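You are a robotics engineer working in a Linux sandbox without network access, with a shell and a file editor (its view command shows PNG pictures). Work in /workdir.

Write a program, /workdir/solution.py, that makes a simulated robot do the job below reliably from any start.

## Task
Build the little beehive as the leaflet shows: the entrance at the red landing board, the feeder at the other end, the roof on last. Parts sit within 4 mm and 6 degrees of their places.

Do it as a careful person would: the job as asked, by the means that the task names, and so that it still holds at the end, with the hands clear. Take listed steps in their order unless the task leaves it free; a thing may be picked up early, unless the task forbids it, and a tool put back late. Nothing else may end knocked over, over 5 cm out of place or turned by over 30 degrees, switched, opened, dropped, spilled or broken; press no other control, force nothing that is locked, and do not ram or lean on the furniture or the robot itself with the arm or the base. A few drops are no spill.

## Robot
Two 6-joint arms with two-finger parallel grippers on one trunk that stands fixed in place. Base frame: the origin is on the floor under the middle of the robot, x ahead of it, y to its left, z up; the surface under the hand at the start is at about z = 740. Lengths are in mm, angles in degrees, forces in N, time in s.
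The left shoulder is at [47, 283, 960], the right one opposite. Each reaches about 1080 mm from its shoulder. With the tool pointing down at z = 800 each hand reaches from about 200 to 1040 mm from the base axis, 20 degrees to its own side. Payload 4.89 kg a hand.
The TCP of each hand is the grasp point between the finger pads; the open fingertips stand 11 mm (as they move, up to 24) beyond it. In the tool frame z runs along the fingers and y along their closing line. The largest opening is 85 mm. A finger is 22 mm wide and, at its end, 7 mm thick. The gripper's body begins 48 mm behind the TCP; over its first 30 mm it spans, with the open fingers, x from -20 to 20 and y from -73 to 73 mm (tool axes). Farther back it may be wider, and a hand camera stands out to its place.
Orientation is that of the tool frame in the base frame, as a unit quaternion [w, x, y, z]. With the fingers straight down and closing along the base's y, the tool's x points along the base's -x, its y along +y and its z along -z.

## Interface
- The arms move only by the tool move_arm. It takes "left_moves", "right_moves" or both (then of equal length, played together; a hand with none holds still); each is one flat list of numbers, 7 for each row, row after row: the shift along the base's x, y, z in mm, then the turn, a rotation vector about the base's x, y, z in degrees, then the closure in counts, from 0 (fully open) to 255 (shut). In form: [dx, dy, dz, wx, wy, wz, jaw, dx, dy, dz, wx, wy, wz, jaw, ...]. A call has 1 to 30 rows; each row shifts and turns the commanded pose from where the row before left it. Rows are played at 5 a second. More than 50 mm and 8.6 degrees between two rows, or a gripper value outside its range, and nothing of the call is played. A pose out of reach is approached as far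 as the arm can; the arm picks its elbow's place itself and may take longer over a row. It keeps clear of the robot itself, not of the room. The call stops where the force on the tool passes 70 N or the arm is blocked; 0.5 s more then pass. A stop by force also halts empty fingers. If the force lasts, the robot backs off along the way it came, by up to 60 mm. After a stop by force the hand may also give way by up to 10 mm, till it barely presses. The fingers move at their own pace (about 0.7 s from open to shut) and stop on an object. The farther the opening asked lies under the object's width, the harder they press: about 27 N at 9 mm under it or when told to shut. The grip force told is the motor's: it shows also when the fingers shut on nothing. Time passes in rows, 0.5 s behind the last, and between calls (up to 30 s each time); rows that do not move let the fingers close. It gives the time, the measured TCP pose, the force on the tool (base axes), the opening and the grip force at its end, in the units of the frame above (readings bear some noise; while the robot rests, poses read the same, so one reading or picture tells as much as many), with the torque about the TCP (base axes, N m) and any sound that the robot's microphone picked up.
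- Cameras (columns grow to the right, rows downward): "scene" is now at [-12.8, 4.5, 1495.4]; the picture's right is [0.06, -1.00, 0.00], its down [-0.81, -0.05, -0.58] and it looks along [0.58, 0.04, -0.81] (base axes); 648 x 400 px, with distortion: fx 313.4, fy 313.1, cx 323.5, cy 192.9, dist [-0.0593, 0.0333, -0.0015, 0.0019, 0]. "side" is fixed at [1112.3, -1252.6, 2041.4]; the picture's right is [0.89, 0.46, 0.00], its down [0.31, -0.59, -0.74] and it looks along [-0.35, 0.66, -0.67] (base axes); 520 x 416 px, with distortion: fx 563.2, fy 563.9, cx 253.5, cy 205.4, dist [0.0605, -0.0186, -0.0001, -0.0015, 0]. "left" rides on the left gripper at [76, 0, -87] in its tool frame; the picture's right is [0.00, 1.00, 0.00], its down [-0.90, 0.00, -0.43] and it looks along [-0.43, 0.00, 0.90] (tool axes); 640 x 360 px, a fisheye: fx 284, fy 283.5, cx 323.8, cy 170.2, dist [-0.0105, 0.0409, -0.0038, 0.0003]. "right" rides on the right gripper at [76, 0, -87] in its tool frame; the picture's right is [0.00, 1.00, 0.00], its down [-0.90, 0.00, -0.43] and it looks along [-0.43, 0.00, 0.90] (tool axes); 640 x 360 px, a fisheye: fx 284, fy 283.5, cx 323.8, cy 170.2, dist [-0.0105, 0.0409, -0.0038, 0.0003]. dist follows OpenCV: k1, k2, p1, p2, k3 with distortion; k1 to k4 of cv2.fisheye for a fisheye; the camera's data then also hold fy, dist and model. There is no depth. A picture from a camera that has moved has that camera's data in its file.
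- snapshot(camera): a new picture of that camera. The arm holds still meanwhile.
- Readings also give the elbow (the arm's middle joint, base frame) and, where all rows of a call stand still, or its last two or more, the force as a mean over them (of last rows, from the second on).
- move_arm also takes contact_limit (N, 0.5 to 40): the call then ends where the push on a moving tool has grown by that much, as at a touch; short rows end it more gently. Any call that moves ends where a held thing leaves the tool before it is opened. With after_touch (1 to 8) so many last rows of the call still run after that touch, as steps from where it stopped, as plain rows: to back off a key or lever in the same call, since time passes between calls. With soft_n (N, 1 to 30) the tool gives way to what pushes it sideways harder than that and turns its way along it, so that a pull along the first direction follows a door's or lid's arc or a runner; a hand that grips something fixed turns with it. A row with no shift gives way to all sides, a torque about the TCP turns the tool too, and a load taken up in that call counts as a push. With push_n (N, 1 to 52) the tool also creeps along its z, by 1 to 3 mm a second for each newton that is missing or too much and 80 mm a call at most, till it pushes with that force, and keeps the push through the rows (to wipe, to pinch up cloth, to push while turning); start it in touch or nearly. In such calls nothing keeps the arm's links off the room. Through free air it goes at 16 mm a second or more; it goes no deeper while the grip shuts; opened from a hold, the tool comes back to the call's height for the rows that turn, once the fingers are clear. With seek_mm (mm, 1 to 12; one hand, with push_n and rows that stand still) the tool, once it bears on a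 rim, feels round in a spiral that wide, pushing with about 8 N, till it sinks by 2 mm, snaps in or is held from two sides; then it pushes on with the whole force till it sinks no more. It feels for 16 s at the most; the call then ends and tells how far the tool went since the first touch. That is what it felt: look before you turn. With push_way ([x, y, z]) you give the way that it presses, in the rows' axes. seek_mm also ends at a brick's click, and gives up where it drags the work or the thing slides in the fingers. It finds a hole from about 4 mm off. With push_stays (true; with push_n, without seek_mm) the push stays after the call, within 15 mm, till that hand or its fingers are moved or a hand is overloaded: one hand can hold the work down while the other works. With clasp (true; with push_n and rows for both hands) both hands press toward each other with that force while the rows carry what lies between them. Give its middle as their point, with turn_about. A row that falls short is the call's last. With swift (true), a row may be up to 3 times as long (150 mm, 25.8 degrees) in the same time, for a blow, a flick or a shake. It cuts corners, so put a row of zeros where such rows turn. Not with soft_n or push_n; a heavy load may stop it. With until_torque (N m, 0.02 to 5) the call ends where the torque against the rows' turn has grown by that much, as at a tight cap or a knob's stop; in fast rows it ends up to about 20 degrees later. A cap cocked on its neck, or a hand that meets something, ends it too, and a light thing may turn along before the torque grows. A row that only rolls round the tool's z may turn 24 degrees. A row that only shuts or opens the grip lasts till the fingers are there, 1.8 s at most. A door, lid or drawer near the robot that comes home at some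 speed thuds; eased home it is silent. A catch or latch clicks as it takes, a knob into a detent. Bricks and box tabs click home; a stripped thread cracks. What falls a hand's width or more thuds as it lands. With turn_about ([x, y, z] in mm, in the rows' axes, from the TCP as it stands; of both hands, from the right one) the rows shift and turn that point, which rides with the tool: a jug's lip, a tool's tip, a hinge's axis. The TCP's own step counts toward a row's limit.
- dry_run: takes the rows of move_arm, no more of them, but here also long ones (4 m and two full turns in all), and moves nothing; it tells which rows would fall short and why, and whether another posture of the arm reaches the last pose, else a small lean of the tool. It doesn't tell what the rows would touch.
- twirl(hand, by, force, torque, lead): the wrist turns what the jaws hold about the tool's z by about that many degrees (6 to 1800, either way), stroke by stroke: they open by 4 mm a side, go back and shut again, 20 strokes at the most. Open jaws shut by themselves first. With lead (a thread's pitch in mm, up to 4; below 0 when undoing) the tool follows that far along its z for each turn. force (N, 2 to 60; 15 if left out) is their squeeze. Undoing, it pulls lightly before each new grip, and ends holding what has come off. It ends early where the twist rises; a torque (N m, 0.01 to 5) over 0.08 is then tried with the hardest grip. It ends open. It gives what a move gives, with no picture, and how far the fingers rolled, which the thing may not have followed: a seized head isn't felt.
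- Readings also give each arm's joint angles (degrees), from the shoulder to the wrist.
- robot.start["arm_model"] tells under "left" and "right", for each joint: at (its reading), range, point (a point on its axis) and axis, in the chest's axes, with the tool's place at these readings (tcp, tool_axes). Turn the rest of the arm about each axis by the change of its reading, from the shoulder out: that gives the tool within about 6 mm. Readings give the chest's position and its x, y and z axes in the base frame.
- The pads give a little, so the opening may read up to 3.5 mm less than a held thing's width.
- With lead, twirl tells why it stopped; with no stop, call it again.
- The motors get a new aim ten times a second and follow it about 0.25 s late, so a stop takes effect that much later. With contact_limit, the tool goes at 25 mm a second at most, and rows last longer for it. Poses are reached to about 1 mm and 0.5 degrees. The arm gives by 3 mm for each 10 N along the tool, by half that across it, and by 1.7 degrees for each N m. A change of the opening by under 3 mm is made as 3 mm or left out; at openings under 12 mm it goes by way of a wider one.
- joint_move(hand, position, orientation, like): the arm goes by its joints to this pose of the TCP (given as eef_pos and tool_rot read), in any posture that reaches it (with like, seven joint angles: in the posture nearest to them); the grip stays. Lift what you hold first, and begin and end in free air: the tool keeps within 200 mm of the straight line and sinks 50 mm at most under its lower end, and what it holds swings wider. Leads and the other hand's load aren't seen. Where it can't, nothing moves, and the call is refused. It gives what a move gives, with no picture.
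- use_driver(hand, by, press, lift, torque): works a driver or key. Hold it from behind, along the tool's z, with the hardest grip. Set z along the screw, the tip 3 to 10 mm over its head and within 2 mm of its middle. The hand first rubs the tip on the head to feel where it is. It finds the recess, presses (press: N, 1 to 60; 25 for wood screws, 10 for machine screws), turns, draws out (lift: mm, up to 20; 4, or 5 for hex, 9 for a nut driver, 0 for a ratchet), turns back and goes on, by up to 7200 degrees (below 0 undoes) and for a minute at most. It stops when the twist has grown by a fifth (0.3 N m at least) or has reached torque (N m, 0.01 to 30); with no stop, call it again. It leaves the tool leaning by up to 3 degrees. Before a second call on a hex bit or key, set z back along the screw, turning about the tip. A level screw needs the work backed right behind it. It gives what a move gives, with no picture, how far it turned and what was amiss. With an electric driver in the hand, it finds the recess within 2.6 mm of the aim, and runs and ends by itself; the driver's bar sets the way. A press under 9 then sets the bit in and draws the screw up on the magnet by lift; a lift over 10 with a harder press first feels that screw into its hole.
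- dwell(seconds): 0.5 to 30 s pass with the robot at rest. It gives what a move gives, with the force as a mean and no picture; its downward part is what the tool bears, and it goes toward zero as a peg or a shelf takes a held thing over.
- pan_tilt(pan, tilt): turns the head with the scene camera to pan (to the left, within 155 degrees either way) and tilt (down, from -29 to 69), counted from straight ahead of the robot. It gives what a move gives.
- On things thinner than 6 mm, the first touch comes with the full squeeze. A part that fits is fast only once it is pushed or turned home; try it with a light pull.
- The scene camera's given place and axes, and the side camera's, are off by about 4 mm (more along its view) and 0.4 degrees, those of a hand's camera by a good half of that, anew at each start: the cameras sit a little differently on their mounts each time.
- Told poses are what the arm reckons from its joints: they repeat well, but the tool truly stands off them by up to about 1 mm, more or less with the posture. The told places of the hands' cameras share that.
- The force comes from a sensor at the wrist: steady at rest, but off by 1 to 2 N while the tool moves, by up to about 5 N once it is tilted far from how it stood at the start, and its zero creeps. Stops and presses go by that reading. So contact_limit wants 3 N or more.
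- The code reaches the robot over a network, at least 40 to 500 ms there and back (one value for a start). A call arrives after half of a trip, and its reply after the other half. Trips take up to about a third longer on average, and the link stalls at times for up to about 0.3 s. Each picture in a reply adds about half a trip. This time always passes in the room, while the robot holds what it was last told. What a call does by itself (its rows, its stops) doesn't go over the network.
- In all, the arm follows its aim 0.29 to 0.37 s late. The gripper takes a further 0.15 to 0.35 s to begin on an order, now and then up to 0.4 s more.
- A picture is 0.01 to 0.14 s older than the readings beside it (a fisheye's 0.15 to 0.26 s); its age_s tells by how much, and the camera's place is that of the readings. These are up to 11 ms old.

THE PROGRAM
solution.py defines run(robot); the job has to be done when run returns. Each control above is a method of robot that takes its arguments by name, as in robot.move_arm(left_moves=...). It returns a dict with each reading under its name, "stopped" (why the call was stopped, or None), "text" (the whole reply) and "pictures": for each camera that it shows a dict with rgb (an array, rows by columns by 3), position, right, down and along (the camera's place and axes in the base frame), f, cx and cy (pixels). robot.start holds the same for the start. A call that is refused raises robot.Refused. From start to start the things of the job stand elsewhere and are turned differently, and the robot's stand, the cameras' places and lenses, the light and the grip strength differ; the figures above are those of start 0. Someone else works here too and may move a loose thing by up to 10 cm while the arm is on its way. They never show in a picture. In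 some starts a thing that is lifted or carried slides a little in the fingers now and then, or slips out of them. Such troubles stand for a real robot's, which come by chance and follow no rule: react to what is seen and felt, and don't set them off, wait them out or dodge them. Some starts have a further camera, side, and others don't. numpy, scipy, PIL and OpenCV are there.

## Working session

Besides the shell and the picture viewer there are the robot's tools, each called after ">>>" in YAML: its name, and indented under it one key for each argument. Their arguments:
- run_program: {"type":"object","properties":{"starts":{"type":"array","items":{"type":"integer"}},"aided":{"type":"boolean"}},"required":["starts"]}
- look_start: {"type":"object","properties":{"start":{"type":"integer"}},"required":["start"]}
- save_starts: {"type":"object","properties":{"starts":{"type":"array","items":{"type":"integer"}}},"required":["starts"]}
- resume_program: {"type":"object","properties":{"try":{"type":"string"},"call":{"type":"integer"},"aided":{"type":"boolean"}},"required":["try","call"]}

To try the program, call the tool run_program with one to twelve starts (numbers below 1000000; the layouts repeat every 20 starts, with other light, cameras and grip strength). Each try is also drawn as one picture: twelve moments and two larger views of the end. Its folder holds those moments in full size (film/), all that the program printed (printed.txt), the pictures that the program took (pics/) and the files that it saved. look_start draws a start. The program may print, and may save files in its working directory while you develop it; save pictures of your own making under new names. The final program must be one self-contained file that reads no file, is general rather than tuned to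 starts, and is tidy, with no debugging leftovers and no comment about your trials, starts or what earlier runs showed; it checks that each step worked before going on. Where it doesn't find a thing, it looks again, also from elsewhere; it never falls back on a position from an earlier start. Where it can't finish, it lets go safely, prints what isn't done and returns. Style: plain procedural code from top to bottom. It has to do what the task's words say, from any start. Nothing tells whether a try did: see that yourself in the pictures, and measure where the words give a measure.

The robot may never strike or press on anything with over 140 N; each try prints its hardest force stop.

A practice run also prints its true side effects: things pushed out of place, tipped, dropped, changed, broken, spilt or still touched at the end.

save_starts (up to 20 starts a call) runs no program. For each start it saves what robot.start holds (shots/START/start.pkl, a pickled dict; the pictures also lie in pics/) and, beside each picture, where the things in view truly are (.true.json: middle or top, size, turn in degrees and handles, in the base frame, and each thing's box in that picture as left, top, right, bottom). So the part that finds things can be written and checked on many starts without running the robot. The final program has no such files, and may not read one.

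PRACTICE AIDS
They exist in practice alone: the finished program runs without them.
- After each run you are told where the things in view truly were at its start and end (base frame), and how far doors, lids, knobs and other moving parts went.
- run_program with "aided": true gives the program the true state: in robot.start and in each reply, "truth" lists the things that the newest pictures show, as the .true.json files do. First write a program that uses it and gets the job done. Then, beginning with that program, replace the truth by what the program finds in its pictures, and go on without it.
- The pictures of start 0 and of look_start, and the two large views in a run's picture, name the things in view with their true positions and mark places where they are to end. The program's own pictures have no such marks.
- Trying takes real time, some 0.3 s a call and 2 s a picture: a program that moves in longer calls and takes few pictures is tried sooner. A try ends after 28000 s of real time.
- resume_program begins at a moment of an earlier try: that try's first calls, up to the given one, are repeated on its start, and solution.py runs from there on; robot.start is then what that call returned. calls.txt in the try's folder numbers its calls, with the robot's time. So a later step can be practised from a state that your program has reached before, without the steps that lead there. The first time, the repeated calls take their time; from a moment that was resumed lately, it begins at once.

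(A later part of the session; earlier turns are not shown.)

```bash
cd /workdir; cat src/55_identify.py src/60_motion.py
```

```text
def centre_of(model):
    return (model["boxes"][:, :, 0].min(0) + model["boxes"][:, :, 1].max(0)) / 2


def corners_of(boxes):
    return np.vstack([boxes[:, (0, 1, 2), (i, j, k)] for i in (0, 1) for j in (0, 1) for k in (0, 1)])


def lying(kind, attitude):
    """The pose in which a part with this attitude just touches the table."""
    return shift(z=-apply(attitude, corners_of(MODELS[kind]["boxes"]))[:, 2].min()) @ attitude


def colour_share(thing, colour, views, others):
    """How much of what the views show of the thing's faces has its colour."""
    boxes, rng = thing["model"]["boxes"], np.random.default_rng(1)
    if thing["kind"] in ("frame", "roof"):
        boxes = boxes[:1]
    chosen = rng.choice(boxes, 150, p=np.ptp(boxes, axis=2).prod(1) / np.ptp(boxes, axis=2).prod(1).sum())
    inside = rng.uniform(chosen[:, :, 0], chosen[:, :, 1])
    if thing["kind"] == "roof":
        inside[:, 2] = boxes[0, 2, 1] - 1
    total, count = 0.0, 5.0
    for view in views:
        points = apply(pose_in(view, thing), inside)
        pixels = project(view, points)[None]
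        shown = sample(clear_mask(view), pixels)[0] > 0.9
        shown[shown] = ~hidden(view, points[shown], [t for t in others if t is not thing and t["kind"] != "table"])
        total, count = total + sample(colour_mask(view, colour), pixels)[0, shown].sum(), count + shown.sum()
    return total / count


def measure(thing, views, spread, others):
    """Fits a thing that stands on the bench; the spread is along and about level axes. Gives its support."""
    middle = apply(thing["pose"], centre_of(thing["model"]))
    pivot = inv(thing["pose"]) @ shift(*middle) @ turn(z=yaw_of(thing["pose"]))
    support = fit(thing, views, spread, others, pivot)
    share = colour_share(thing, KINDS[thing["kind"]][1], views, others)
    thing["match"] = support.mean() * min(1.0, share / 0.6) * min(1.0, len(support) / 20)
    return support


def nearest_views(views, point, count):
    """The views that show this point from closest by."""
    def remoteness(view):
        shown = sample(clear_mask(view), project(view, point)[None, None])[0, 0]
        return np.linalg.norm(eye_of(view)[:3, 3] - point) + 500 * (1 - shown)
    return sorted(views, key=remoteness)[:count]


def identify(kind, pose, views, others):
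    """The part at about this pose, turned as the views show it: a post by its grooves, an end wall by its rails."""
    spread = (2, 2, 2, 6, 6, 4) if kind == "slide" else (2, 2, 1.5, 0.3, 0.3, 0.01 if kind == "cork" else 3)
    variants = [make_thing(kind, pose @ turn(z=yaw)) for yaw in ((0, 90, 180, 270) if kind == "post" else (0,))]
    thing = max(variants, key=lambda variant: measure(variant, views, spread, others).mean())
    if kind == "plain wall":
        variants = [make_thing("rails", thing["pose"] @ turn(z=yaw)) for yaw in (0, 180)]
        supports = [fit(rails, views, (0.5, 0.5, 0.5, 0, 0, 0), others, search=False) for rails in variants]
        evidence = [(support - 0.27).sum() for support in supports]
        if max(evidence) > 25:
            thing.update(make_thing("entrance wall", variants[np.argmax(evidence)]["pose"]))
    return thing


def overlaps(thing, others):
    boxes = thing["model"]["boxes"]
    return any(separation(thing["pose"], boxes, other["pose"], other["model"]["boxes"], np.zeros(3)) < -4
               for other in others if not other["hand"] and other["kind"] not in ("rack", "post rack", "leaflet"))


def find(kind, views, rests, area, others, count=1):
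    """Up to so many parts of a kind in the area that are none of the other things."""
    sought = "plain wall" if kind == "entrance wall" else kind
    candidates = []
    for rest in rests:
        poses = [pose for _, pose in proposals(views, MODELS[sought], KINDS[kind][1], rest, area, count + 6)]
        for pose in [pose for pose in poses if not overlaps(make_thing(sought, pose), others)][:count + 1]:
            candidates.append(identify(sought, pose, nearest_views(views, apply(pose, centre_of(MODELS[kind])), 5), others))
    found = []
    for thing in sorted(candidates, key=lambda thing: -thing["match"]):
        if thing["kind"] == kind and thing["match"] > 0.25 and not overlaps(thing, list(others) + found):
            found.append(thing)
    return found[:count]


def usual_rests(kind):
    rests = [shift(z=height) for height in KINDS[kind][2]]
    if kind == "slide":
        rests += [lying(kind, turn(x=tilt)) for tilt in (56.6, 38, 20)]
    return rests


def find_leaflet(views, area, others):
    """The leaflet, which leans back from the robot, as a list of one or none."""
    found = []
    for _, pose in proposals(views, MODELS["leaflet's foot"], "white", shift(z=3) @ turn(x=-30), area, 5):
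        leaflet = make_thing("leaflet", upright(pose) @ turn(z=180 * (pose[:2, 1] @ pose[:2, 3] < 0)) @ turn(x=-30))
        support = fit(leaflet, views, (8, 3, 2, 1, 0.1, 1), others).mean()
        found.append(dict(leaflet, match=support * colour_share(leaflet, "white", views, others)))
    return [leaflet for leaflet in sorted(found, key=lambda leaflet: -leaflet["match"])[:1] if leaflet["match"] > 0.15]


def racks_of(parts, table):
    """The racks, as boxes around the parts that stand in them."""
    return [dict(make_thing("rack", upright(part["pose"])), model=shape([], plain=KINDS[part["kind"]][3])) for part in parts
            if KINDS[part["kind"]][3] and abs(part["pose"][2, 3] - table - KINDS[part["kind"]][2][0]) < 4]


def find_post_rack(posts, views, others):
    """The rack of the posts, with the slide's holder at one end, as a list of one or none."""
    racks = [make_thing("post rack", upright(post["pose"]) @ shift(-x)) for post in posts[:1] for x in POST_SLOTS]
    for rack in racks:
        rack["match"] = fit(rack, nearest_views(views, rack["pose"][:3, 3], 5), (1, 1, 0.5, 0.01, 0.01, 1), others).mean()
    return sorted(racks, key=lambda rack: -rack["match"])[:1]


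# ---------------------------------------------------------------- moving the arms

HANDS = ("left", "right")
DOWN = turn(y=180)  # fingers down, the camera toward the robot
WIDEST = 85.3
STATE = {}  # the robot, its last reading, the openings last asked for, the hive and the hand at work
THINGS = []  # all that is known to be on the bench or in a hand


def call(name, **arguments):
    STATE["reading"] = getattr(STATE["robot"], name)(**arguments)
    return STATE["reading"]["stopped"]


def tool_pose(hand):
    w, x, y, z = STATE["reading"][hand + "_tool_rot"]
    pose = shift(*STATE["reading"][hand + "_eef_pos"])
    pose[:3, :3] = Rotation.from_quat([x, y, z, w]).as_matrix()
    return pose


def felt(hand):
    return vec(*STATE["reading"][hand + "_wrist_force"])


def grip_width(hand):
    return STATE["reading"][hand + "_grip_width"]


def arm_posture(hand, joints):
    """The tool's pose, and the joints' points and axes, at these joint angles."""
    model, chest = STATE["robot"].start["arm_model"][hand], STATE["chest"]
    pose, points, axes = chest, [], []
    for angle, at, point, axis in zip(joints, model["at"], np.array(model["point"]), np.array(model["axis"])):
        points.append(apply(pose, point))
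        axes.append(pose[:3, :3] @ axis)
        pose = pose @ shift(*point) @ turn(*(axis * (angle - at))) @ shift(*-point)
    tool = shift(*model["tcp"])
    tool[:3, :3] = Rotation.from_matrix(np.transpose(model["tool_axes"])).as_matrix()
    return pose @ tool, np.array(points), np.array(axes)


def joints_for(hand, goal):
    """The joint angles that give this tool pose in the arm's usual posture, or None."""
    model = STATE["robot"].start["arm_model"][hand]
    joints = vec(*model["at"])
    for _ in range(25):
        tool, points, axes = arm_posture(hand, joints)
        miss = np.r_[goal[:3, 3] - tool[:3, 3], 300 * (goal[:3, 2] - tool[:3, 2])]
        if np.linalg.norm(miss) < 0.3:
            about = axes[-1] @ np.cross(tool[:3, 0], goal[:3, 0])
            joints[-1] = wrap(joints[-1] + np.degrees(np.arctan2(about, tool[:3, 0] @ goal[:3, 0])))
            return joints
        slopes = np.c_[np.cross(axes, tool[:3, 3] - points), 300 * np.cross(axes, tool[:3, 2])][:-1]
        step = np.degrees(np.linalg.solve(slopes @ slopes.T + 25 * np.eye(len(slopes)), slopes @ miss))
        joints[:-1] += step / max(1, np.abs(step).max() / 20)
    return None


def can_reach(hand, goal):
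    joints = joints_for(hand, goal)
    if joints is None:
        return False
    low, high = np.transpose(STATE["robot"].start["arm_model"][hand]["range"])
    return bool((((joints > low + 1.5) & (joints < high - 1.5)) | (low == high)).all())


def route(hand, start, goal, step=40.0):
    """Poses along a straight line, eased at both ends. Large turns go the way that the wrist's range allows."""
    way, spin = goal[:3, 3] - start[:3, 3], step_of(goal @ inv(start))[3:]
    parts = np.linspace(0, 1, 41)
    turns = [turn(*(spin * part)) @ start for part in parts]
    first, last = (joints_for(hand, pose) if np.linalg.norm(spin) > 10 else None for pose in (start, goal))
    if first is not None and last is not None:
        turns = [arm_posture(hand, first + (last - first) * part)[0] for part in parts]
    turns = Rotation.from_matrix([pose[:3, :3] for pose in [start] + turns[1:-1] + [goal]])
    angle = np.degrees((turns[1:] * turns[:-1].inv()).magnitude()).max() * (len(parts) - 1)
    count = int(np.ceil(max(np.linalg.norm(way) / step, angle / 8, 1e-6)))
    pace = np.r_[0.5, np.ones(count), 0.4] if count > 1 else np.ones(1)
    along = np.minimum(np.cumsum(pace) / pace.sum(), 1)
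    poses = [shift(*(start[:3, 3] + way * part)) for part in along]
    for pose, axes in zip(poses, Slerp(parts, turns)(along).as_matrix()):
        pose[:3, :3] = axes
    return poses


def play(hand, poses, opening=None, **options):
    """Moves the tool from where it is through these poses, one for each row. Gives the reason if it didn't get there."""
    if opening is not None:
        STATE["opening"][hand] = opening
    jaw = np.clip(round(255 * (1 - STATE["opening"][hand] / WIDEST)), 0, 255)
    rows = [np.r_[after[:3, 3] - before[:3, 3], step_of(after @ inv(before))[3:], jaw]
            for before, after in zip([tool_pose(hand)] + poses, poses)]
    for first in range(0, len(rows), 30):
        stopped = call("move_arm", **{hand + "_moves": np.ravel(rows[first:first + 30]).tolist()}, **options)
        if stopped or distance(tool_pose(hand), poses[first:first + 30][-1]) > 15:
            return stopped or "fell short"
    return None


def move(hand, goals, step=40.0, rest=0, opening=None, **options):
    """Moves straight from goal to goal, then rests for so many rows."""
    poses = [tool_pose(hand)]
    for goal in goals:
        if np.abs(step_of(inv(poses[-1]) @ goal)).max() > 0.01:
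            poses += route(hand, poses[-1], goal, step)
    return play(hand, poses[1:] + poses[-1:] * rest, opening, **options)


def set_jaws(hand, opening):
    move(hand, [], rest=4, opening=opening)


def held_by(hand):
    return next((thing for thing in THINGS if thing["hand"] == hand), None)


def clearance(pose, boxes, things, sweep=(0, 0, 0), enough=30.0):
    """The least gap between boxes at a pose, moving by the sweep, and the things that stand on the bench."""
    sweep, least = vec(*sweep), enough
    radius = np.linalg.norm(np.abs(boxes).max((0, 2))) + np.linalg.norm(sweep) / 2
    for thing in things:
        others = thing["model"]["boxes"]
        if not thing["hand"] and depth_outside(others, apply(inv(thing["pose"]), [pose[:3, 3] + sweep / 2]))[0] < radius + least:
            least = min(least, separation(pose, boxes, thing["pose"], others, sweep))
    return least


def room_around(hand, pose, sweep=(0, 0, 0)):
    """The least gap between the bench's things and the hand with its load."""
    gap, load = clearance(pose, hand_boxes(grip_width(hand)), THINGS, sweep), held_by(hand)
    return min(gap, clearance(pose @ load["pose"], load["model"]["boxes"], THINGS, sweep)) if load else gap


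def at_height(pose, z):
    return shift(z=z - pose[2, 3]) @ pose


def travel(hand, goal, opening=None, rest=3):
    """Goes up, across and down to the goal, high enough to clear all that is known."""
    start = tool_pose(hand)
    across = route(hand, start, goal, 25)
    for height in max(start[2, 3], goal[2, 3]) + np.arange(0, 300, 20):
        if all(room_around(hand, at_height(pose, height)) > 20 for pose in across):
            break
    return move(hand, [at_height(start, height), at_height(goal, height), goal], 45, rest, opening)


def look(hand):
    """A view from the camera of a hand at rest."""
    picture = STATE["robot"].snapshot(camera=hand)["pictures"][hand]
    return make_view(hand, picture, STATE["reading"][hand + "_eef_pos"], grip_width(hand))


def begin(robot):
    start = robot.start
    chest = shift(*start["chest position"]) if "chest position" in start else shift(z=960)
    STATE.update(robot=robot, reading=start, chest=chest, opening={hand: WIDEST for hand in HANDS})
    THINGS.clear()
    for camera in MOUNT:
        MOUNT[camera] = np.eye(4)
```

```bash
cd /workdir; cat src/70_plan.py src/75_survey.py
```

```text
# ---------------------------------------------------------------- choosing the hand, the part and the grip

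LUG_SEAT = WALL_HEIGHT - NOTCH_DEPTH
STEPS = ([("post", shift(i * HALF_LENGTH, j * HALF_WIDTH) @ turn(z=90 * k)) for k, (i, j) in enumerate(CORNERS)]
         + [("side wall", shift(y=s * HALF_WIDTH)) for s in (-1, 1)]
         + [("plain wall", shift(-HALF_LENGTH) @ turn(z=90)), ("entrance wall", shift(HALF_LENGTH) @ turn(z=90)),
            ("slide", shift(HALF_LENGTH + 7.5) @ turn(z=90)), ("feeder", shift(NOTCHES[0], 0, LUG_SEAT - 85) @ turn(z=90))]
         + [("frame", shift(NOTCHES[k], 0, LUG_SEAT - 83) @ turn(z=90)) for k in (5, 1, 2, 3, 4)]
         + [("crown board", shift(z=WALL_HEIGHT)), ("cork", shift(z=WALL_HEIGHT - 0.5)), ("roof", shift(z=WALL_HEIGHT - 6.5))])

# For each kind: the height over its seat at which it begins to engage, and the turns that leave it the same.
FITS = {"post": (16, (0,)), "side wall": (110, (0, 180)), "plain wall": (110, (0, 180)), "entrance wall": (110, (0,)),
        "slide": (32, (0,)), "feeder": (NOTCH_DEPTH, (0, 180)), "frame": (NOTCH_DEPTH, (0, 180)),
        "crown board": (9, (0, 180)), "cork": (8.5, (0, 90, 180, 270)), "roof": (30, (0, 180))}
RELEASE = 4.5  # how much wider than a part the fingers open to let it go
BACK = 45.0  # how far behind a grip the hand stands to look at it


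def make_grip(point, depth, width, play, yaw, tilt=0.0, drop=0.0, cost=0.0):
    """A hold on a part: the pads meet it over this depth round the point, and come in with play on each side of its
    width. With drop, the part is let go that far over its seat, because the fingers have no room lower down."""
    pads = shift(*point) @ turn(z=yaw) @ turn(y=tilt) @ DOWN
    return {"pads": pads, "pose": pads @ shift(z=depth / 2 - tip_reach(width)), "depth": depth, "width": width,
            "opening": width + 2 * play, "drop": drop, "cost": cost}


def grips_of(kind):
    if kind == "post":
        return [make_grip((0, 0, 96), 28, 28, 7, yaw) for yaw in (0, 90, 180, 270)]
    if kind == "slide":
        return [make_grip((0, -16.5, 38.5), 15, 14, 3.5, 90, -tilt, cost=tilt / 20) for tilt in (11, 14, 17, 20)]
    if kind == "feeder":
        return [make_grip((0, s * 10.9, 82), 24, 2.2, 3.2, yaw) for s in (-1, 1) for yaw in (0, 180)]
    if kind == "frame":
        return [make_grip((0, 0, 92 - depth / 2), depth, 16, 3, yaw, drop=drop, cost=drop)
                for depth, drop in ((18, 0), (10.5, 5.5)) for yaw in (0, 180)]
    if kind == "crown board":
        return [make_grip((s * 52, 0, 17), 14 - abs(tilt) / 3, 14, 7, yaw, tilt, cost=abs(tilt) / 5)
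                for s in (-1, 1) for yaw in (90, 270) for tilt in (0, -15, 15)]
    if kind == "cork":
        return [make_grip((0, 0, 17), 11, 38, 6, yaw, tilt, cost=abs(tilt) / 10)
                for yaw in range(0, 360, 30) for tilt in (0, 20)]
    if kind == "roof":
        return [make_grip((0, 0, 49), 19 - abs(tilt) / 3, 20, 7, yaw, tilt, cost=abs(tilt) / 5)
                for yaw in (0, 180) for tilt in (0, -15, 15)]
    return [make_grip((0, 0, 96), 28, 10, 6, yaw) for yaw in (0, 180)]


def edge_grips():
    """Holds on the slide's side edges, from behind: for a slide that lies where its tab can't be gripped."""
    return [make_grip((0, 0, 33), 18, 50, 5, yaw, side * lean, drop=3, cost=lean / 30)
            for yaw, side in ((90, 1), (270, -1)) for lean in (0, 15, 30, 45, 57)]


def loose_parts(kind):
    return [thing for thing in THINGS if thing["kind"] == kind and not thing["hand"]]


def all_but(part):
    return [thing for thing in THINGS if thing is not part]


def side_of(hand):
    return 1 if hand == "left" else -1


def free_hands():
    return [hand for hand in HANDS if not held_by(hand)]


def awkwardness(pose, opening, obstacles):
    """The cost of bringing the hand to this pose: infinite without room, else growing with narrowness and wrist turn."""
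    boxes = hand_boxes(opening)
    gap = min(clearance(pose, boxes, obstacles, -BACK * pose[:3, 2]), clearance(pose, boxes, obstacles, (0, 0, 200)))
    return 12 / (gap + 1) + np.linalg.norm(step_of(pose @ inv(DOWN))[3:]) / 180 if gap > 0.3 else np.inf


def choose(parts, grips, base, seats, obstacles):
    """The easiest way to bring one of the parts to one of the seats on the base: hand, part, grip and seat, or None."""
    options = []
    for grip in grips:
        ends = [base["pose"] @ seat @ shift(z=grip["drop"]) @ grip["pose"] for seat in seats]
        end_costs = [awkwardness(end, grip["width"] + RELEASE, obstacles) for end in ends]
        for part in parts:
            start = part["pose"] @ grip["pose"]
            cost = grip["cost"] + awkwardness(start, grip["opening"], all_but(part))
            for hand in free_hands():
                crossing = sum(max(0, -side_of(hand) * pose[1, 3] / 150) ** 2 for pose in (start, ends[0]))
                bother = crossing + (hand != STATE["working"]) + 10 * part.get("missed by", []).count(hand)
                options += [(cost + end_cost + bother, (hand, part, grip, seat), (start, end))
                            for seat, end, end_cost in zip(seats, ends, end_costs)]
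    for cost, option, poses in sorted(options, key=lambda entry: entry[0]):
        if cost < np.inf and all(can_reach(option[0], shift(z=up) @ pose) for pose in poses for up in (0, 150)):
            return option
    return None


# ---------------------------------------------------------------- surveying the bench

def table_height():
    return STATE["hive"]["pose"][2, 3] - FLOOR_HEIGHT


def over_hive(x, y, z):
    return shift(*(STATE["hive"]["pose"][:3, 3] + vec(x, y, z)))


def park(hand):
    travel(hand, over_hive(-110, side_of(hand) * 400, 310) @ DOWN, rest=0)


def take_over(hand):
    """Makes this hand the working one; the other moves aside."""
    if STATE["working"] not in (hand, None):
        park(STATE["working"])
    STATE["working"] = hand


def looks_from(hand, poses):
    take_over(hand)
    views = []
    for pose in poses:
        if can_reach(hand, pose) and room_around(hand, pose) > 15 and not travel(hand, pose, WIDEST):
            views.append(look(hand))
    return views


def find_floor(views, area, model):
    """The floor board, with what stands on it, found by its red landing board."""
    found = []
    for _, pose in proposals(views, MODELS["landing board"], "red", shift(z=FLOOR_HEIGHT), area, 2):
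        for yaw in (0, 180):
            hive = dict(make_thing("floor", pose @ turn(z=yaw) @ shift(-153.1)), model=model)
            found.append((fit(hive, views, (6, 6, 0.1, 0.01, 0.01, 3)).mean(), hive))
    support, hive = max(found, key=lambda entry: entry[0], default=(0, None))
    return hive if support > 0.2 else None


def first_sight():
    """Finds the floor board with the head's camera, turning the head if need be."""
    picture = STATE["robot"].start["pictures"]["scene"]
    for pan, tilt in ((0, 55), (25, 50), (-25, 50), (0, 40), (0, 68)):
        hive = find_floor([make_view("scene", picture)], ((150, 1000), (-600, 600), 740), MODELS["floor"])
        if hive:
            return hive
        call("pan_tilt", pan=pan, tilt=tilt)
        picture = STATE["robot"].snapshot(camera="scene")["pictures"]["scene"]
    return None


def bench_poses(hand, turned=0):
    places = ((-110, 340), (70, 340), (70, 100), (-110, 100))
    return [over_hive(x, side_of(hand) * y, 310) @ turn(z=turned * side_of(hand)) @ DOWN for x, y in places]


def bench_area():
    x, y = STATE["hive"]["pose"][:2, 3]
    return (x - 260, x + 330), (y - 580, y + 580), table_height()


def survey():
    """Calibrates the hand cameras on the floor board and finds the leaflet, the parts and their racks."""
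    hive, views = STATE["hive"], {}
    for hand in HANDS:
        move(hand, [at_height(tool_pose(hand), max(tool_pose(hand)[2, 3], hive["pose"][2, 3] + 310))])
        park(hand)
    for hand in HANDS[::-1]:
        side = side_of(hand)
        close = [over_hive(0, 0, 170) @ turn(z=yaw) @ turn(y=tilt) @ DOWN
                 for yaw, tilt in ((side * 90, 0), (side * 90, 25), (0, 20), (-side * 90, 25), (-side * 90, 0))]
        views[hand] = looks_from(hand, bench_poses(hand) + close)
        fit(hive, views[hand], (8, 8, 3, 0.01, 0.01, 1.5))
        calibrate(views[hand], [hive])
        hive.update({"pose": upright(hive["pose"]), "measured by": hand})
    THINGS.append(make_thing("table", shift(z=table_height())))
    views = [view for hand in HANDS for view in views[hand][:4] + views[hand][5:8:2]]
    THINGS.extend(find_leaflet(views, bench_area(), THINGS))
    for kind, (count, *_) in KINDS.items():
        parts = find(kind, views, usual_rests(kind), bench_area(), THINGS, count)
        THINGS.extend(parts + racks_of(parts, table_height()))
    THINGS.extend(find_post_rack(loose_parts("post"), views, THINGS))


def search_for(kind, last_seen=None):
    """Looks for one more part of a kind, first near where it was last seen, then all over the bench."""
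    def found_in(area):
        parts = find(kind, views, usual_rests(kind), area, THINGS)
        THINGS.extend(parts)
        return bool(parts)

    hands, views = sorted(free_hands(), key=lambda hand: hand != STATE["working"]), []
    if last_seen is not None:
        x, y = last_seen[:2, 3]
        above = at_height(shift(max(x, STATE["hive"]["pose"][0, 3] - 110), y), table_height() + 320)
        views += looks_from(hands[0], [above @ turn(z=yaw) @ DOWN for yaw in (70, 0, -70)])
        if found_in(((x - 200, x + 200), (y - 200, y + 200), table_height())):
            return True
    for turned in (0, 60):
        for hand in hands:
            views += looks_from(hand, bench_poses(hand, turned))
        if found_in(bench_area()):
            return True
    return False


def measure_hive(hand):
    """Each arm reckons its poses a little differently, so the hand measures the hive for itself."""
    hive = STATE["hive"]
    height = max(hive["model"]["boxes"][:, 2].max() + 90, 170)
    views = looks_from(hand, [over_hive(0, 0, height) @ turn(z=yaw) @ DOWN for yaw in (90, -90)])
    if fit(hive, views, (1.5, 1.5, 0.7, 0.01, 0.01, 0.3), THINGS).mean() < 0.25:
        hive.update(find_floor(views, bench_area(), hive["model"]) or {})
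    hive["measured by"] = hand
```

```bash
cd /workdir; cat src/80_job.py; cat dev/build.sh dev/tail.py dev/sum.py
```

```text
# ---------------------------------------------------------------- taking and fitting a part

TRIALS = ((0, 0), (0, 0), (1.5, 0), (-1.5, 0), (0, 1.5), (0, -1.5), (3, 0), (-3, 0),
          (1.5, 1.5), (-1.5, -1.5), (1.5, -1.5), (-1.5, 1.5))  # offsets of the tries at a seat, across and along the pads


def level_spread(kind, shifts, height, lean, yaw):
    return shifts, shifts, height, lean, lean, 0.01 if kind == "cork" else yaw


def is_holding(hand, grip):
    return max(grip["width"] - 4.5, 0.5) < grip_width(hand) < grip["width"] + 3


def lose(part):
    """Forgets a part that is no longer where it was, and looks for it again."""
    last_seen = tool_pose(part["hand"]) @ part["pose"] if part["hand"] else part["pose"]
    THINGS[:] = all_but(part)
    search_for(part["kind"], last_seen)


def take(hand, part, grip):
    """Looks at the part from close by, grips it and lifts it. True if it is held."""
    if travel(hand, part["pose"] @ grip["pose"] @ shift(z=-BACK), WIDEST):
        part.setdefault("missed by", []).append(hand)
        return False
    lean = 2 if lean_of(part["pose"]) > 5 else 0.1
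    measure(part, [look(hand)], level_spread(part["kind"], 1.5, 0.3, lean, 1), THINGS)
    if part["match"] > 0.25:
        goal = part["pose"] @ grip["pose"]
        set_jaws(hand, grip["opening"])
        if not (move(hand, [goal @ shift(z=-grip["depth"] - 4)], rest=2) or move(hand, [goal], 4, 2, contact_limit=6)):
            x, _, z = (inv(tool_pose(hand)) @ goal)[:3, 3]
            set_jaws(hand, 0)
            if is_holding(hand, grip):
                part.update(hand=hand, grip=grip, home=part["pose"], pose=shift(x, 0, z) @ inv(grip["pose"]))
                move(hand, [shift(z=25) @ tool_pose(hand)], 10, 1)
                return True
            set_jaws(hand, grip["opening"])
        move(hand, [goal @ shift(z=-BACK)], 15)
    lose(part)
    return False


def sight(part, base):
    """Measures the part in the fingers and the base below it. False if the part is gone."""
    hand, grip = part["hand"], part["grip"]
    if not is_holding(hand, grip):
        return False
    view, best = look(hand), (-1, None)
    pads = inv(part["pose"]) @ inv(grip["pose"]) @ grip["pads"]
    for spread in ((0.3, 0.2, 0.3, 0.15, 0.3, 0.2), (2, 0.3, 2, 0.5, 3, 0.5), (6, 0.5, 6, 1, 10, 1)):
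        trial = dict(part)
        support = fit(trial, [view], spread, all_but(part), pads).mean()
        if support > best[0] + 0.08:
            best = support, trial["pose"]
    part["pose"] = best[1]
    fit(base, [view], (1.2, 1.2, 0.1, 0.01, 0.01, 0.3), THINGS)
    return True


def height_over(part, base, seat):
    return (inv(base["pose"] @ seat) @ tool_pose(part["hand"]) @ part["pose"])[2, 3]


def lower(part, base, seat, entry):
    """Brings the held part over its seat and lowers it there by feel. True once it is home."""
    def tool_at(height, off=0.0):
        return base["pose"] @ seat @ shift(0, -off, height) @ inv(part["pose"])

    hand, drop = part["hand"], part["grip"]["drop"]
    off_wall = 12 if part["kind"] == "slide" and base is STATE["hive"] else 0
    top = base["model"]["boxes"][:, 2].max() - seat[2, 3] - part["model"]["boxes"][:, 2].min()
    if top > entry + 15:
        travel(hand, tool_at(top + 22, off_wall))
        if not sight(part, base):
            return False
    else:
        travel(hand, tool_at(top + 25, off_wall), rest=0)
    for across, along in TRIALS:
        move(hand, [tool_at(entry + 12, off_wall / 2)], 10, 3, contact_limit=8)
        if not sight(part, base):
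            return False
        closing = unit(tool_at(0)[:3, 1] * vec(1, 1, 0))
        offset = shift(*(along * closing + across * np.cross(closing, (0, 0, 1))))
        move(hand, [offset @ tool_at(entry + 4)], 4, 2, contact_limit=8)
        poses, end = [tool_pose(hand)], drop or -3
        for height, step in ((entry - 5, 1.5), (min(3, entry - 5), 5), (end, 1.5)):
            poses += route(hand, poses[-1], offset @ tool_at(max(height, end)), step)
        play(hand, poses[1:], contact_limit=10)
        height = height_over(part, base, seat)
        if height < drop + 2:
            return True
        move(hand, [shift(z=max(entry + 18 - height, 3)) @ tool_pose(hand)], 10)
    return False


def let_go(part):
    hand = part["hand"]
    part.update(hand=None, pose=tool_pose(hand) @ part["pose"])
    set_jaws(hand, part["grip"]["width"] + RELEASE)
    move(hand, [tool_pose(hand) @ shift(z=-BACK)], 10)
    set_jaws(hand, WIDEST)


def put_back(part):
    """Sets a part that doesn't go in down where it was taken from."""
    hand, home = part["hand"], part["home"] @ inv(part["pose"])
    move(hand, [shift(z=30) @ tool_pose(hand)], 10)
    travel(hand, shift(z=100) @ home)
    move(hand, [shift(z=-2) @ home], 3, contact_limit=6)
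    let_go(part)


def sits(hand, part, base, seat):
    """Checks in a picture that the part is in its place."""
    view = look(hand)
    part["pose"] = base["pose"] @ seat
    fit(base, [view], (1.2, 1.2, 0.1, 0.01, 0.01, 0.3), THINGS)
    part["pose"] = base["pose"] @ seat
    measure(part, [view], level_spread(part["kind"], 1, 1.5, 0.7, 1), THINGS)
    miss = step_of(inv(base["pose"] @ seat) @ part["pose"])
    return part["match"] > 0.2 and np.linalg.norm(miss[:3]) < 3.5 and np.linalg.norm(miss[3:]) < 4


def deliver(part, base, seat, entry):
    """Fits the held part into its seat, lets go and checks it. True if it sits there."""
    hand = part["hand"]
    take_over(hand)
    if lower(part, base, seat, entry):
        let_go(part)
        if sits(hand, part, base, seat):
            return True
        if part["match"] <= 0.2:
            lose(part)
    elif is_holding(hand, part["grip"]):
        put_back(part)
    else:
        lose(part)
    return False


def join_hive(part, seat):
    """Makes the seated part a piece of the hive's model."""
    hive, model = STATE["hive"], part["model"]
    ends = np.stack([apply(seat, model["boxes"][:, :, i]) for i in (0, 1)], 2)
    edges = np.c_[apply(seat, model["edges"][:, :3]), model["edges"][:, 3:] @ seat[:3, :3].T]
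    hive["model"] = {"boxes": np.vstack([hive["model"]["boxes"], np.sort(ends, 2)]),
                     "edges": np.vstack([hive["model"]["edges"], edges])}
    THINGS[:] = all_but(part)


# ---------------------------------------------------------------- the job

def lying_slides():
    return [slide for slide in loose_parts("slide") if lean_of(slide["pose"]) > 10]


def pick_up_slide():
    """A lying slide can only be taken by its edges. Takes it so, on its way to the holder where it will stand."""
    for rack in loose_parts("post rack"):
        for _ in range(3):
            obstacles = [thing for thing in THINGS if thing["kind"] not in ("post", "slide")]
            option = choose(lying_slides(), edge_grips(), rack, [turn(z=90), turn(z=-90)], obstacles)
            if option:
                hand, slide, grip, slide["seat"] = option
                take_over(hand)
                take(hand, slide, grip)


def stand_slide():
    """Stands a slide that is held by its edges in its holder."""
    for slide in [thing for thing in THINGS if thing["hand"]]:
        deliver(slide, loose_parts("post rack")[0], slide["seat"], 20)


def fit_part(kind, seat):
    """Fits a part of this kind into its seat in the hive, trying anew after each mishap. True if it sits there."""
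    hive, (entry, turns) = STATE["hive"], FITS[kind]
    for _ in range(6):
        if kind == "slide":
            pick_up_slide()
        if kind != "post":
            stand_slide()
        if not loose_parts(kind) and not search_for(kind):
            return False
        parts = loose_parts(kind)
        parts = [part for part in parts if distance(part["pose"], hive["pose"] @ seat) < 60] or parts
        obstacles = [thing for thing in THINGS if thing["kind"] != kind]
        option = choose(parts, grips_of(kind), hive, [seat @ turn(z=yaw) for yaw in turns], obstacles)
        if not option:
            lose(parts[0])
            continue
        hand, part, grip, turned_seat = option
        take_over(hand)
        if hive["measured by"] != hand:
            measure_hive(hand)
        if take(hand, part, grip) and deliver(part, hive, turned_seat, entry):
            join_hive(part, turned_seat)
            return True
    return False


def run(robot):
    begin(robot)
    STATE.update(hive=first_sight(), working=None)
    THINGS.append(STATE["hive"])
    survey()
    pick_up_slide()
    for kind, seat in STEPS:
        if not fit_part(kind, seat):
            print("Not done:", kind)
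            break
    park(STATE["working"])
#!/bin/bash
# usage: build.sh [extra files...]; with none, the final program
cd /workdir; cat src/*.py "$@" > solution.py; python -m py_compile solution.py && wc -l solution.py


# ---- development hooks
import pickle as _pk, time as _time, traceback as _tb
np.set_printoptions(suppress=True, precision=2, linewidth=170)
def fmt(T): return np.round(np.r_[T[:3, 3], Rotation.from_matrix(T[:3, :3]).as_euler('xyz', degrees=True)], 1).tolist()
def _r(v, n=1): return np.round(np.array(v, float), n).tolist()
_LOG = open('log.txt', 'a'); _D = [0]; _N = [0]; _C = [0]; _T0 = _time.time()
def log(*a): print('%6.1f' % STATE.get('reading', {}).get('clock', 0), ' ' * _D[0], *a, file=_LOG, flush=True)
_look = look
def look(hand):
    v = _look(hand); _C[0] += 1
    _N[0] += 1
    keep = {k: v[k] for k in ('camera', 'told', 'tool', 'opening', 'focal', 'centre', 'dist', 'fisheye')}
    _pk.dump(dict(view=keep, png=cv2.imencode('.png', v['raw'])[1], mount=dict(MOUNT), things=[{k: t[k] for k in t if k != 'model' or t['model'] is not MODELS.get(t['kind'])} for t in THINGS], clock=STATE['reading'].get('clock')), open('view%03d.pkl' % _N[0], 'wb'))
    v['n'] = _N[0]
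    log('LOOK', _N[0], hand)
    return v
_make_view = make_view
def make_view(camera, picture, *a, **k):
    v = _make_view(camera, picture, *a, **k); v['raw'] = picture['rgb']; return v
_call = call; _A = [None]
def call(name, **a):
    for h in HANDS:
        if h + '_moves' in a:
            _A[0] = tool_pose(h)
            for r in np.reshape(a[h + '_moves'], (-1, 7)):
                p = _A[0][:3, 3] + r[:3]; _A[0] = turn(*r[3:6]) @ _A[0]; _A[0][:3, 3] = p
    st = _call(name, **a); _C[0] += 1
    for h in HANDS:
        if h + '_moves' in a:
            R = STATE['reading']; T = tool_pose(h); A = _A[0]
            log('.', _C[0], h[0], len(a[h + '_moves']) // 7, 'cl%s' % a['contact_limit'] if 'contact_limit' in a else '', _r(T[:3, 3]), 'err', _r(T[:3, 3] - A[:3, 3]), _r(step_of(T @ inv(A))[3:]), 'F', _r(felt(h)), _r(R[h + '_ft_torque'], 2), 'w', _r(grip_width(h)), _r(R[h + '_grip_force'], 0),
                ('STOP ' + str(st).replace('the force on the tool changed by as much as was asked; the commanded pose now lies on the', '').replace('stopped in ', '')[:(30 if 'as was asked' in str(st) else 300)]) if st else ('SHORT ' + R['text'][:400].replace('\n', ' ') if distance(T, A) > 15 else ''), *[l[:200] for l in R['text'].split('\n') if 'sound' in l.lower() or 'hear' in l.lower()])
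    return st
_fit = fit
def fit(thing, views, spread, others=(), pivot=np.eye(4), search=True):
    p = thing['pose']; s = _fit(thing, views, spread, others, pivot, search)
    if not _Q[0]: log('fit', thing['kind'], thing['hand'] or '', 'd', _r(step_of(inv(p @ pivot) @ thing['pose'] @ pivot), 2), 'sup %.2f n %d' % (s.mean(), len(s)), fmt(thing['pose']))
    return s
_Q = [0]
def _short(x):
    if isinstance(x, dict): return x.get('kind', 'view') + (str(fmt(x['pose'])) + ('m%.2f' % x['match'] if 'match' in x else '') if 'kind' in x else '') if 'width' not in x else 'grip' + str(fmt(x['pose']))
    if isinstance(x, np.ndarray): return str(fmt(x)) if x.shape == (4, 4) else str(_r(x)) if x.size < 8 else 'array'
    if isinstance(x, (list, tuple)): return '(' + ', '.join(_short(i) for i in x[:6]) + ')'
    if isinstance(x, float): return '%.2f' % x
    return str(x)
def _wrap(name, quiet=False, args=True):
    if name not in globals(): return
    f = globals()[name]
    def g(*a, **k):
        log('>', name, _short(a[:3]) if args else ''); _D[0] += 1; _Q[0] += quiet
        try: r = f(*a, **k)
        finally: _D[0] -= 1; _Q[0] -= quiet
        log('<', name, _short(r), *([_short(a[1])] if name in ('sits', 'take') else []))
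        return r
    globals()[name] = g
for _n in 'fit_part take lower let_go sits park survey search_for lose put_back measure_hive deliver sight'.split(): _wrap(_n)
for _n in 'find find_leaflet find_floor find_post_rack'.split(): _wrap(_n, True, False)
_wrap('choose', args=False)
_ho = height_over
def height_over(*a):
    r = _ho(*a); log('height %.2f' % r); return r
_run = run
def run(robot):
    try: _run(robot)
    except Exception: log(_tb.format_exc()); raise
    finally: log('END real %.0f cpu %.0f' % (_time.time() - _T0, _time.process_time()))
import sys,re
# compact digest of a run's log
for run in sys.argv[1:]:
    L=open('/workdir/runs/%s/log.txt'%run).read().split('\n'); on=False
    for i,l in enumerate(L):
        t=l[7:].strip()
        if t.startswith('> fit_part'): on=True; print('==',l[:60].strip())
        if not on: continue
        if t.startswith('< choose'): print('  ',re.sub(r', -?0\.0','',t)[9:170])
        elif t.startswith('fit '): print('    ',t.split(' sup')[0][4:],t.split(' sup')[1].split('[')[0])
        elif t.startswith('LOOK'): print('   ',t)
        elif t.startswith('height') : print('    ',L[i-1][7:].strip()[:200],'=>',t)
        elif 'STOP' in t and not L[i+1][7:].strip().startswith('height'): print('    ',t[:220])
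        elif t.startswith('< sits') or 'False' in t or 'None' in t and 'fit_part' in t: print('  ',t[:100])
```

```bash
cd /workdir; cat dev/lib.py; for f in t18 t19 t20 dv; do echo "--- $f"; cat dev/$f.py; done; ls runs shots; nproc; free -g
```

```text
import glob, pickle, sys
for _f in sorted(glob.glob('/workdir/src/*.py')):
    exec(compile(open(_f).read(), _f, 'exec'))
def qpose(st, h):
    q = st[h+'_tool_rot']; T = shift(*st[h+'_eef_pos']); T[:3, :3] = Rotation.from_quat([q[1], q[2], q[3], q[0]]).as_matrix(); return T
def loadv(f, h=None):
    d = pickle.load(open(f, 'rb')); st = d['state']
    if h is None: h = min(('left', 'right'), key=lambda h: np.linalg.norm(np.array(st[h+'_eef_pos'])-d['pic']['position']))
    v = make_view(h, d['pic'], st[h+'_eef_pos'], st[h+'_grip_width']); v['raw'] = d['pic']['rgb']; v['name'] = f.split('/')[-1][:-4]; v['state'] = st
    return v
def draw(view, things, others=(), sc=3, crop=True, gamma=0.8):
    raw = view.get('raw', (view['rgb']*255).astype(np.uint8))
    im = cv2.resize((255*(raw[:, :, ::-1]/255.)**gamma).astype(np.uint8), None, fx=sc, fy=sc, interpolation=cv2.INTER_CUBIC)
    allp = []
    for t in things:
        for s in gather([view], t, list(things)+list(others), 4):
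            miss, trust = pull(s, np.zeros(len(s['local'])), 0.8)
            for p, tr in zip(s['pixels'], trust):
                q = (p+.5)*sc-.5; allp.append(q)
                cv2.circle(im, (int(q[0]*16), int(q[1]*16)), 16, (255, 255, 0) if tr > .25 else (255, 0, 255), -1, cv2.LINE_AA, 4)
    if crop and allp:
        a = np.maximum(np.min(allp, 0)-25, 0).astype(int); b = (np.max(allp, 0)+25).astype(int)
        im = im[a[1]:b[1], a[0]:b[0]]
    im = im[::-1, ::-1].copy() if view['fisheye'] else im.copy()
    cv2.putText(im, view.get('name', ''), (3, 14), 0, .5, (0, 255, 255), 1)
    return im
def pack(ims, W=1900):
    rows = [[]]
    for i in ims:
        if i.shape[1] > W: i = i[:, :W-2]
        if sum(k.shape[1]+2 for k in rows[-1])+i.shape[1]+2 > W: rows.append([])
        rows[-1].append(i)
    out = []
    for l in rows:
        if not l: continue
        H = max(i.shape[0] for i in l); r = np.hstack([cv2.copyMakeBorder(i, 0, H-i.shape[0]+2, 0, 2, 0) for i in l]); out.append(r)
    W = max(r.shape[1] for r in out)
    return np.vstack([cv2.copyMakeBorder(r, 0, 0, 0, W-r.shape[1], 0) for r in out])
def ortho(view, pose, ra, rb, sc=4, grid=10, gamma=.7):
    s = np.arange(ra[0], ra[1], 1/sc); t = np.arange(rb[1], rb[0], -1/sc)
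    P = np.stack(np.broadcast_arrays(s[None, :], t[:, None], 0.), -1)
    uv = project(view, apply(pose, P)).astype(np.float32)
    raw = view.get('raw', (view['rgb']*255).astype(np.uint8))
    im = cv2.remap((255*(raw[:, :, ::-1]/255.)**gamma).astype(np.uint8), uv[..., 0], uv[..., 1], cv2.INTER_CUBIC)
    ov = im.copy()
    for v in np.arange(np.ceil(ra[0]/grid)*grid, ra[1], grid):
        x = int(round((v-ra[0])*sc)); cv2.line(ov, (x, 0), (x, im.shape[0]), (255, 255, 0), 1)
    for v in np.arange(np.ceil(rb[0]/grid)*grid, rb[1], grid):
        y = int(round((rb[1]-v)*sc)); cv2.line(ov, (0, y), (im.shape[1], y), (255, 255, 0), 1)
    im = cv2.addWeighted(im, .78, ov, .22, 0)
    lab = grid*max(1, int(np.ceil(36/(grid*sc))))
    for v in np.arange(np.ceil(ra[0]/lab)*lab, ra[1], lab): cv2.putText(im, '%d' % v, (int((v-ra[0])*sc)-8, 10), 0, .35, (0, 255, 255), 1)
    for v in np.arange(np.ceil(rb[0]/lab)*lab, rb[1], lab): cv2.putText(im, '%d' % v, (0, int((rb[1]-v)*sc)+4), 0, .35, (0, 255, 255), 1)
    return im
def fmt(T): return np.round(np.r_[T[:3, 3], Rotation.from_matrix(T[:3, :3]).as_euler('xyz', degrees=True)], 2).tolist()
np.set_printoptions(suppress=True, precision=2, linewidth=170)
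def dimfit(builder, dims, groups, free, its=4, others=()):
    """groups: (views, pose, hand, spread); builder(dims) -> model; fits the dims named in free"""
    things = [dict(kind='x', model=builder(dims), pose=g[1], hand=g[2]) for g in groups]
    for it in range(its):
        m0 = builder(dims); 
        for t in things: t['model'] = m0
        dE = []
        for k in free:
            d = dict(dims); d[k] += 1e-4; e = builder(d)['edges']
            if e.shape != m0['edges'].shape:
                d[k] -= 2e-4; e = builder(d)['edges']; dE.append(-(e[:, :3]-m0['edges'][:, :3])/1e-4)
            else: dE.append((e[:, :3]-m0['edges'][:, :3])/1e-4)
        terms = []; n = len(free)+6*len(things)
        for i, (t, g) in enumerate(zip(things, groups)):
            if it == 0: fit(t, g[0], g[3], list(things)+list(others))
            for s in gather(g[0], t, list(things)+list(others), 6):
                J = np.zeros((len(s['local']), n)); J[:, len(free)+6*i:len(free)+6*i+6] = offset_slopes(s, np.eye(4))
                for j, de in enumerate(dE):
                    s2 = dict(s); s2['local'] = s['local']+.05*de[s['index']]
                    J[:, j] = edge_offsets(s2, pose_in(s['view'], t), eye_of(s['view']))/.05
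                terms.append((s, J))
        sp = np.r_[np.full(len(free), 3.), np.ravel([np.maximum(g[3], 1e-3) for g in groups])]; x = np.zeros(n)
        for _ in range(8):
            A, b = np.diag(sp**-2), -x/sp**2
            for s, J in terms:
                miss, tr = pull(s, J@x, [2.5, 1.5, 1, 1, 1, 1, 1, 1][it]); A = A+(J.T*tr)@J; b = b+(J.T*tr)@miss
            x = x+np.linalg.solve(A, b)
        for j, k in enumerate(free): dims[k] += x[j]
        for i, t in enumerate(things): t['pose'] = t['pose']@nudge(x[len(free)+6*i:len(free)+6*i+6])
    sd = np.sqrt(np.diag(np.linalg.inv(A)))*.5
    print({k: '%.2f+-%.2f' % (dims[k], sd[j]) for j, k in enumerate(free)})
    m0 = builder(dims)
    for t in things: t['model'] = m0; print('  pose', fmt(t['pose']))
    return things
OFF={0:(0,0),5:(0,0),16:(0,0),19:(0,0),1:(0,-50),18:(0,-50),2:(-50,-100),7:(-50,-100),17:(-50,-100),3:(-100,0),8:(-100,0),12:(-100,0),4:(100,0),9:(100,0),10:(100,0),14:(100,0),15:(100,0),6:(-50,0),11:(-100,100),13:(-100,100)}
def loadn(run, n):
    d = pickle.load(open('/workdir/runs/%s/view%03d.pkl' % (run, n), 'rb')); v = dict(d['view'])
    v['raw'] = cv2.imdecode(d['png'], 1); rgb = cv2.GaussianBlur(v['raw'].astype(np.float32) / 255, (0, 0), 0.7)
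    v.update(rgb=rgb, lab=cv2.cvtColor(rgb, cv2.COLOR_RGB2Lab) * np.float32([1, 1.3, 1.3]), name='%s:%d' % (run, n), mount=d['mount'], things=d['things'], clock=d['clock'])
    return v
def ray(v, px):
    px = vec(639-px[0], 359-px[1]); from scipy.optimize import least_squares
    r = least_squares(lambda a: to_pixels(v, vec(a[0], a[1], 1))-px, [0.01, 0.01]).x
    E = eye_of(v); return E[:3, 3], unit(E[:3, :3]@vec(*r, 1))
def onz(v, px, z=740):
    o, d = ray(v, px); return o+d*(z-o[2])/d[2]
def tri(*obs):
    A = np.zeros((3, 3)); b = np.zeros(3)
    for v, px in obs:
        o, d = ray(v, px); M = np.eye(3)-np.outer(d, d); A += M; b += M@o
    return np.linalg.solve(A, b)
def things_of(v):
    return [dict(t, model=t.get('model', MODELS.get(t['kind']))) for t in v['things']]
class FakeRobot: pass
def fake(start):
    r = FakeRobot(); r.start = pickle.load(open('/workdir/shots/%d/start.pkl' % (start % 20), 'rb')); begin(r); return r
def topmap(things, centre, half=220, sc=2, extra=()):
    im = np.full((int(2*half*sc),)*2+(3,), 255, np.uint8)
    def px(P): return np.c_[(half-(P[:, 1]-centre[1]))*sc, (half-(P[:, 0]-centre[0]))*sc].astype(np.int32)
    cols = {'slide': (0, 0, 255), 'feeder': (0, 160, 0), 'leaflet': (128, 128, 128), 'side wall': (255, 0, 0), 'floor': (0, 120, 200)}
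    for pose, boxes, c in [(t['pose'], t['model']['boxes'], cols.get(t['kind'], (60, 80, 100))) for t in things if t['kind'] != 'table' and not t['hand']]+[(p, b, (255, 0, 255)) for p, b in extra]:
        for b in boxes: cv2.polylines(im, [cv2.convexHull(px(apply(pose, corners_of(b[None]))))], True, c, 1, cv2.LINE_AA)
    return im
def why(pose, opening, obstacles):
    b = hand_boxes(opening)
    return [(t['kind'], round(g, 1), round(g2, 1)) for t in obstacles for g, g2 in [(clearance(pose, b, [t], -BACK*pose[:3, 2]), clearance(pose, b, [t], (0, 0, 200)))] if min(g, g2) < 5]
--- t18
exec(open('/workdir/dev/lib.py').read())
import time
cal=pickle.load(open('dev/cal.pkl','rb')); store={}
for run in sys.argv[1:] or cal:
    s=int(run.split('start')[1]); vs=[loadn(run,n) for n in range(1,19)]; fake(s)
    MOUNT.update(cal[run][0]); fl=upright(cal[run][1]['left']); STATE.update(hive=make_thing('floor',fl),working='left')
    views=[vs[i] for i in (0,1,2,3,5,7,9,10,11,12,14,16)]
    THINGS.extend([STATE['hive'],make_thing('table',shift(z=table_height()))])
    THINGS.extend(find_leaflet(views,bench_area(),THINGS))
    for kind, (count, *_) in KINDS.items():
        parts = find(kind, views, usual_rests(kind), bench_area(), THINGS, count)
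        THINGS.extend(parts + racks_of(parts, table_height()))
    THINGS.extend(find_post_rack(loose_parts("post"), views, THINGS))
    store[s]=list(THINGS)
    print(s,len(THINGS),fmt(THINGS[-1]['pose']),THINGS[-1]['match'],fmt(loose_parts('slide')[0]['pose']),flush=True)
pickle.dump(store,open('dev/things.pkl','wb'))
--- t19
exec(open('/workdir/dev/lib.py').read())
import time
store=pickle.load(open('dev/things.pkl','rb'))
for s,th in store.items():
    fake(s); THINGS[:]=th; STATE.update(hive=th[0],working='left'); out=[]; t=time.time()
    rack=loose_parts('post rack')[0]
    if lying_slides():
        o=choose(lying_slides(), edge_grips(), rack, [turn(z=90), turn(z=-90)], [t for t in THINGS if t["kind"] not in ("post", "slide")])
        if o:
            st=o[1]['pose']@o[2]['pose']
            print(s,'slide',o[0],fmt(o[1]['pose']),'grip',fmt(o[2]['pose']),'lean',180-lean_of(st),'gap',clearance(st,hand_boxes(60),all_but(o[1])),'seat',yaw_of(o[3]))
            o[1]['pose']=rack['pose']@o[3]
        else: print(s,'slide NO GRIP')
    for kind,seat in STEPS:
        o=choose(loose_parts(kind),grips_of(kind),STATE['hive'],[seat@turn(z=y) for y in FITS[kind][1]],[t for t in THINGS if t['kind']!=kind])
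        if not o: out.append(kind+' NONE'); continue
        STATE['working']=o[0]; out.append('%s:%s%.0f'%(kind[:3],o[0][0],180-lean_of(o[2]['pose']))); join_hive(o[1],o[3])
    print(s,' '.join(out),'%.0fs'%(time.time()-t))
--- t20
exec(open('/workdir/dev/lib.py').read())
store=pickle.load(open('dev/things.pkl','rb')); ims=[]
for s in (0,2,1,14,11,12):
    th=store[s]; fake(s); THINGS[:]=th; STATE.update(hive=th[0],working='left')
    sl=loose_parts('slide')[0]; ims.append(topmap(THINGS,sl['pose'][:2,3],150,2))
    if s in (0,2,1):
      for g in edge_grips():
        p=sl['pose']@g['pose']; print(s,fmt(g['pose'])[3:],'lean %.0f'%(180-lean_of(p)),[(k,float(a),float(b)) for k,a,b in why(p,g['opening'],all_but(sl))],[can_reach(h,p) for h in HANDS])
    if s==2:
      sl=loose_parts('roof')[0]; print(fmt(sl['pose']))
      for g in grips_of('roof'):
        p=sl['pose']@g['pose']; print(s,why(p,g['opening'],all_but(sl)),[joints_for(h,p) for h in HANDS])
cv2.imwrite('v/a.png',pack(ims))
--- dv
import sys
exec(open('/workdir/dev/lib.py').read())
# dv.py run scale n... : each view with the things as the program knew them just after it
run=sys.argv[1]; sc=float(sys.argv[2]); ims=[]
for n in sys.argv[3:]:
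    v=loadn(run,int(n)); MOUNT.update(v['mount']); th=things_of(v)
    ims.append(draw(v,[t for t in th if t['kind'] not in('table','rack') and t['hand'] in (None,v['camera'])],th,sc=sc,crop=False))
cv2.imwrite('/workdir/v/a.png',pack(ims,1930))
runs:
002_start0
003_start0
004_start5
005_start16
006_start16
007_start1
007_start14
007_start2
008_start0
008_start11
008_start12
008_start19
008_start7
008_start8
008_start9
009_start5
010_start3
010_start4
010_start6
010_start7

shots:
0
1
10
11
12
13
14
15
16
17
18
19
2
3
4
5
6
7
8
9
2
               total        used        free      shared  buff/cache   available
Mem:               3           0           3           0           0           3
Swap:              0           0           0
```

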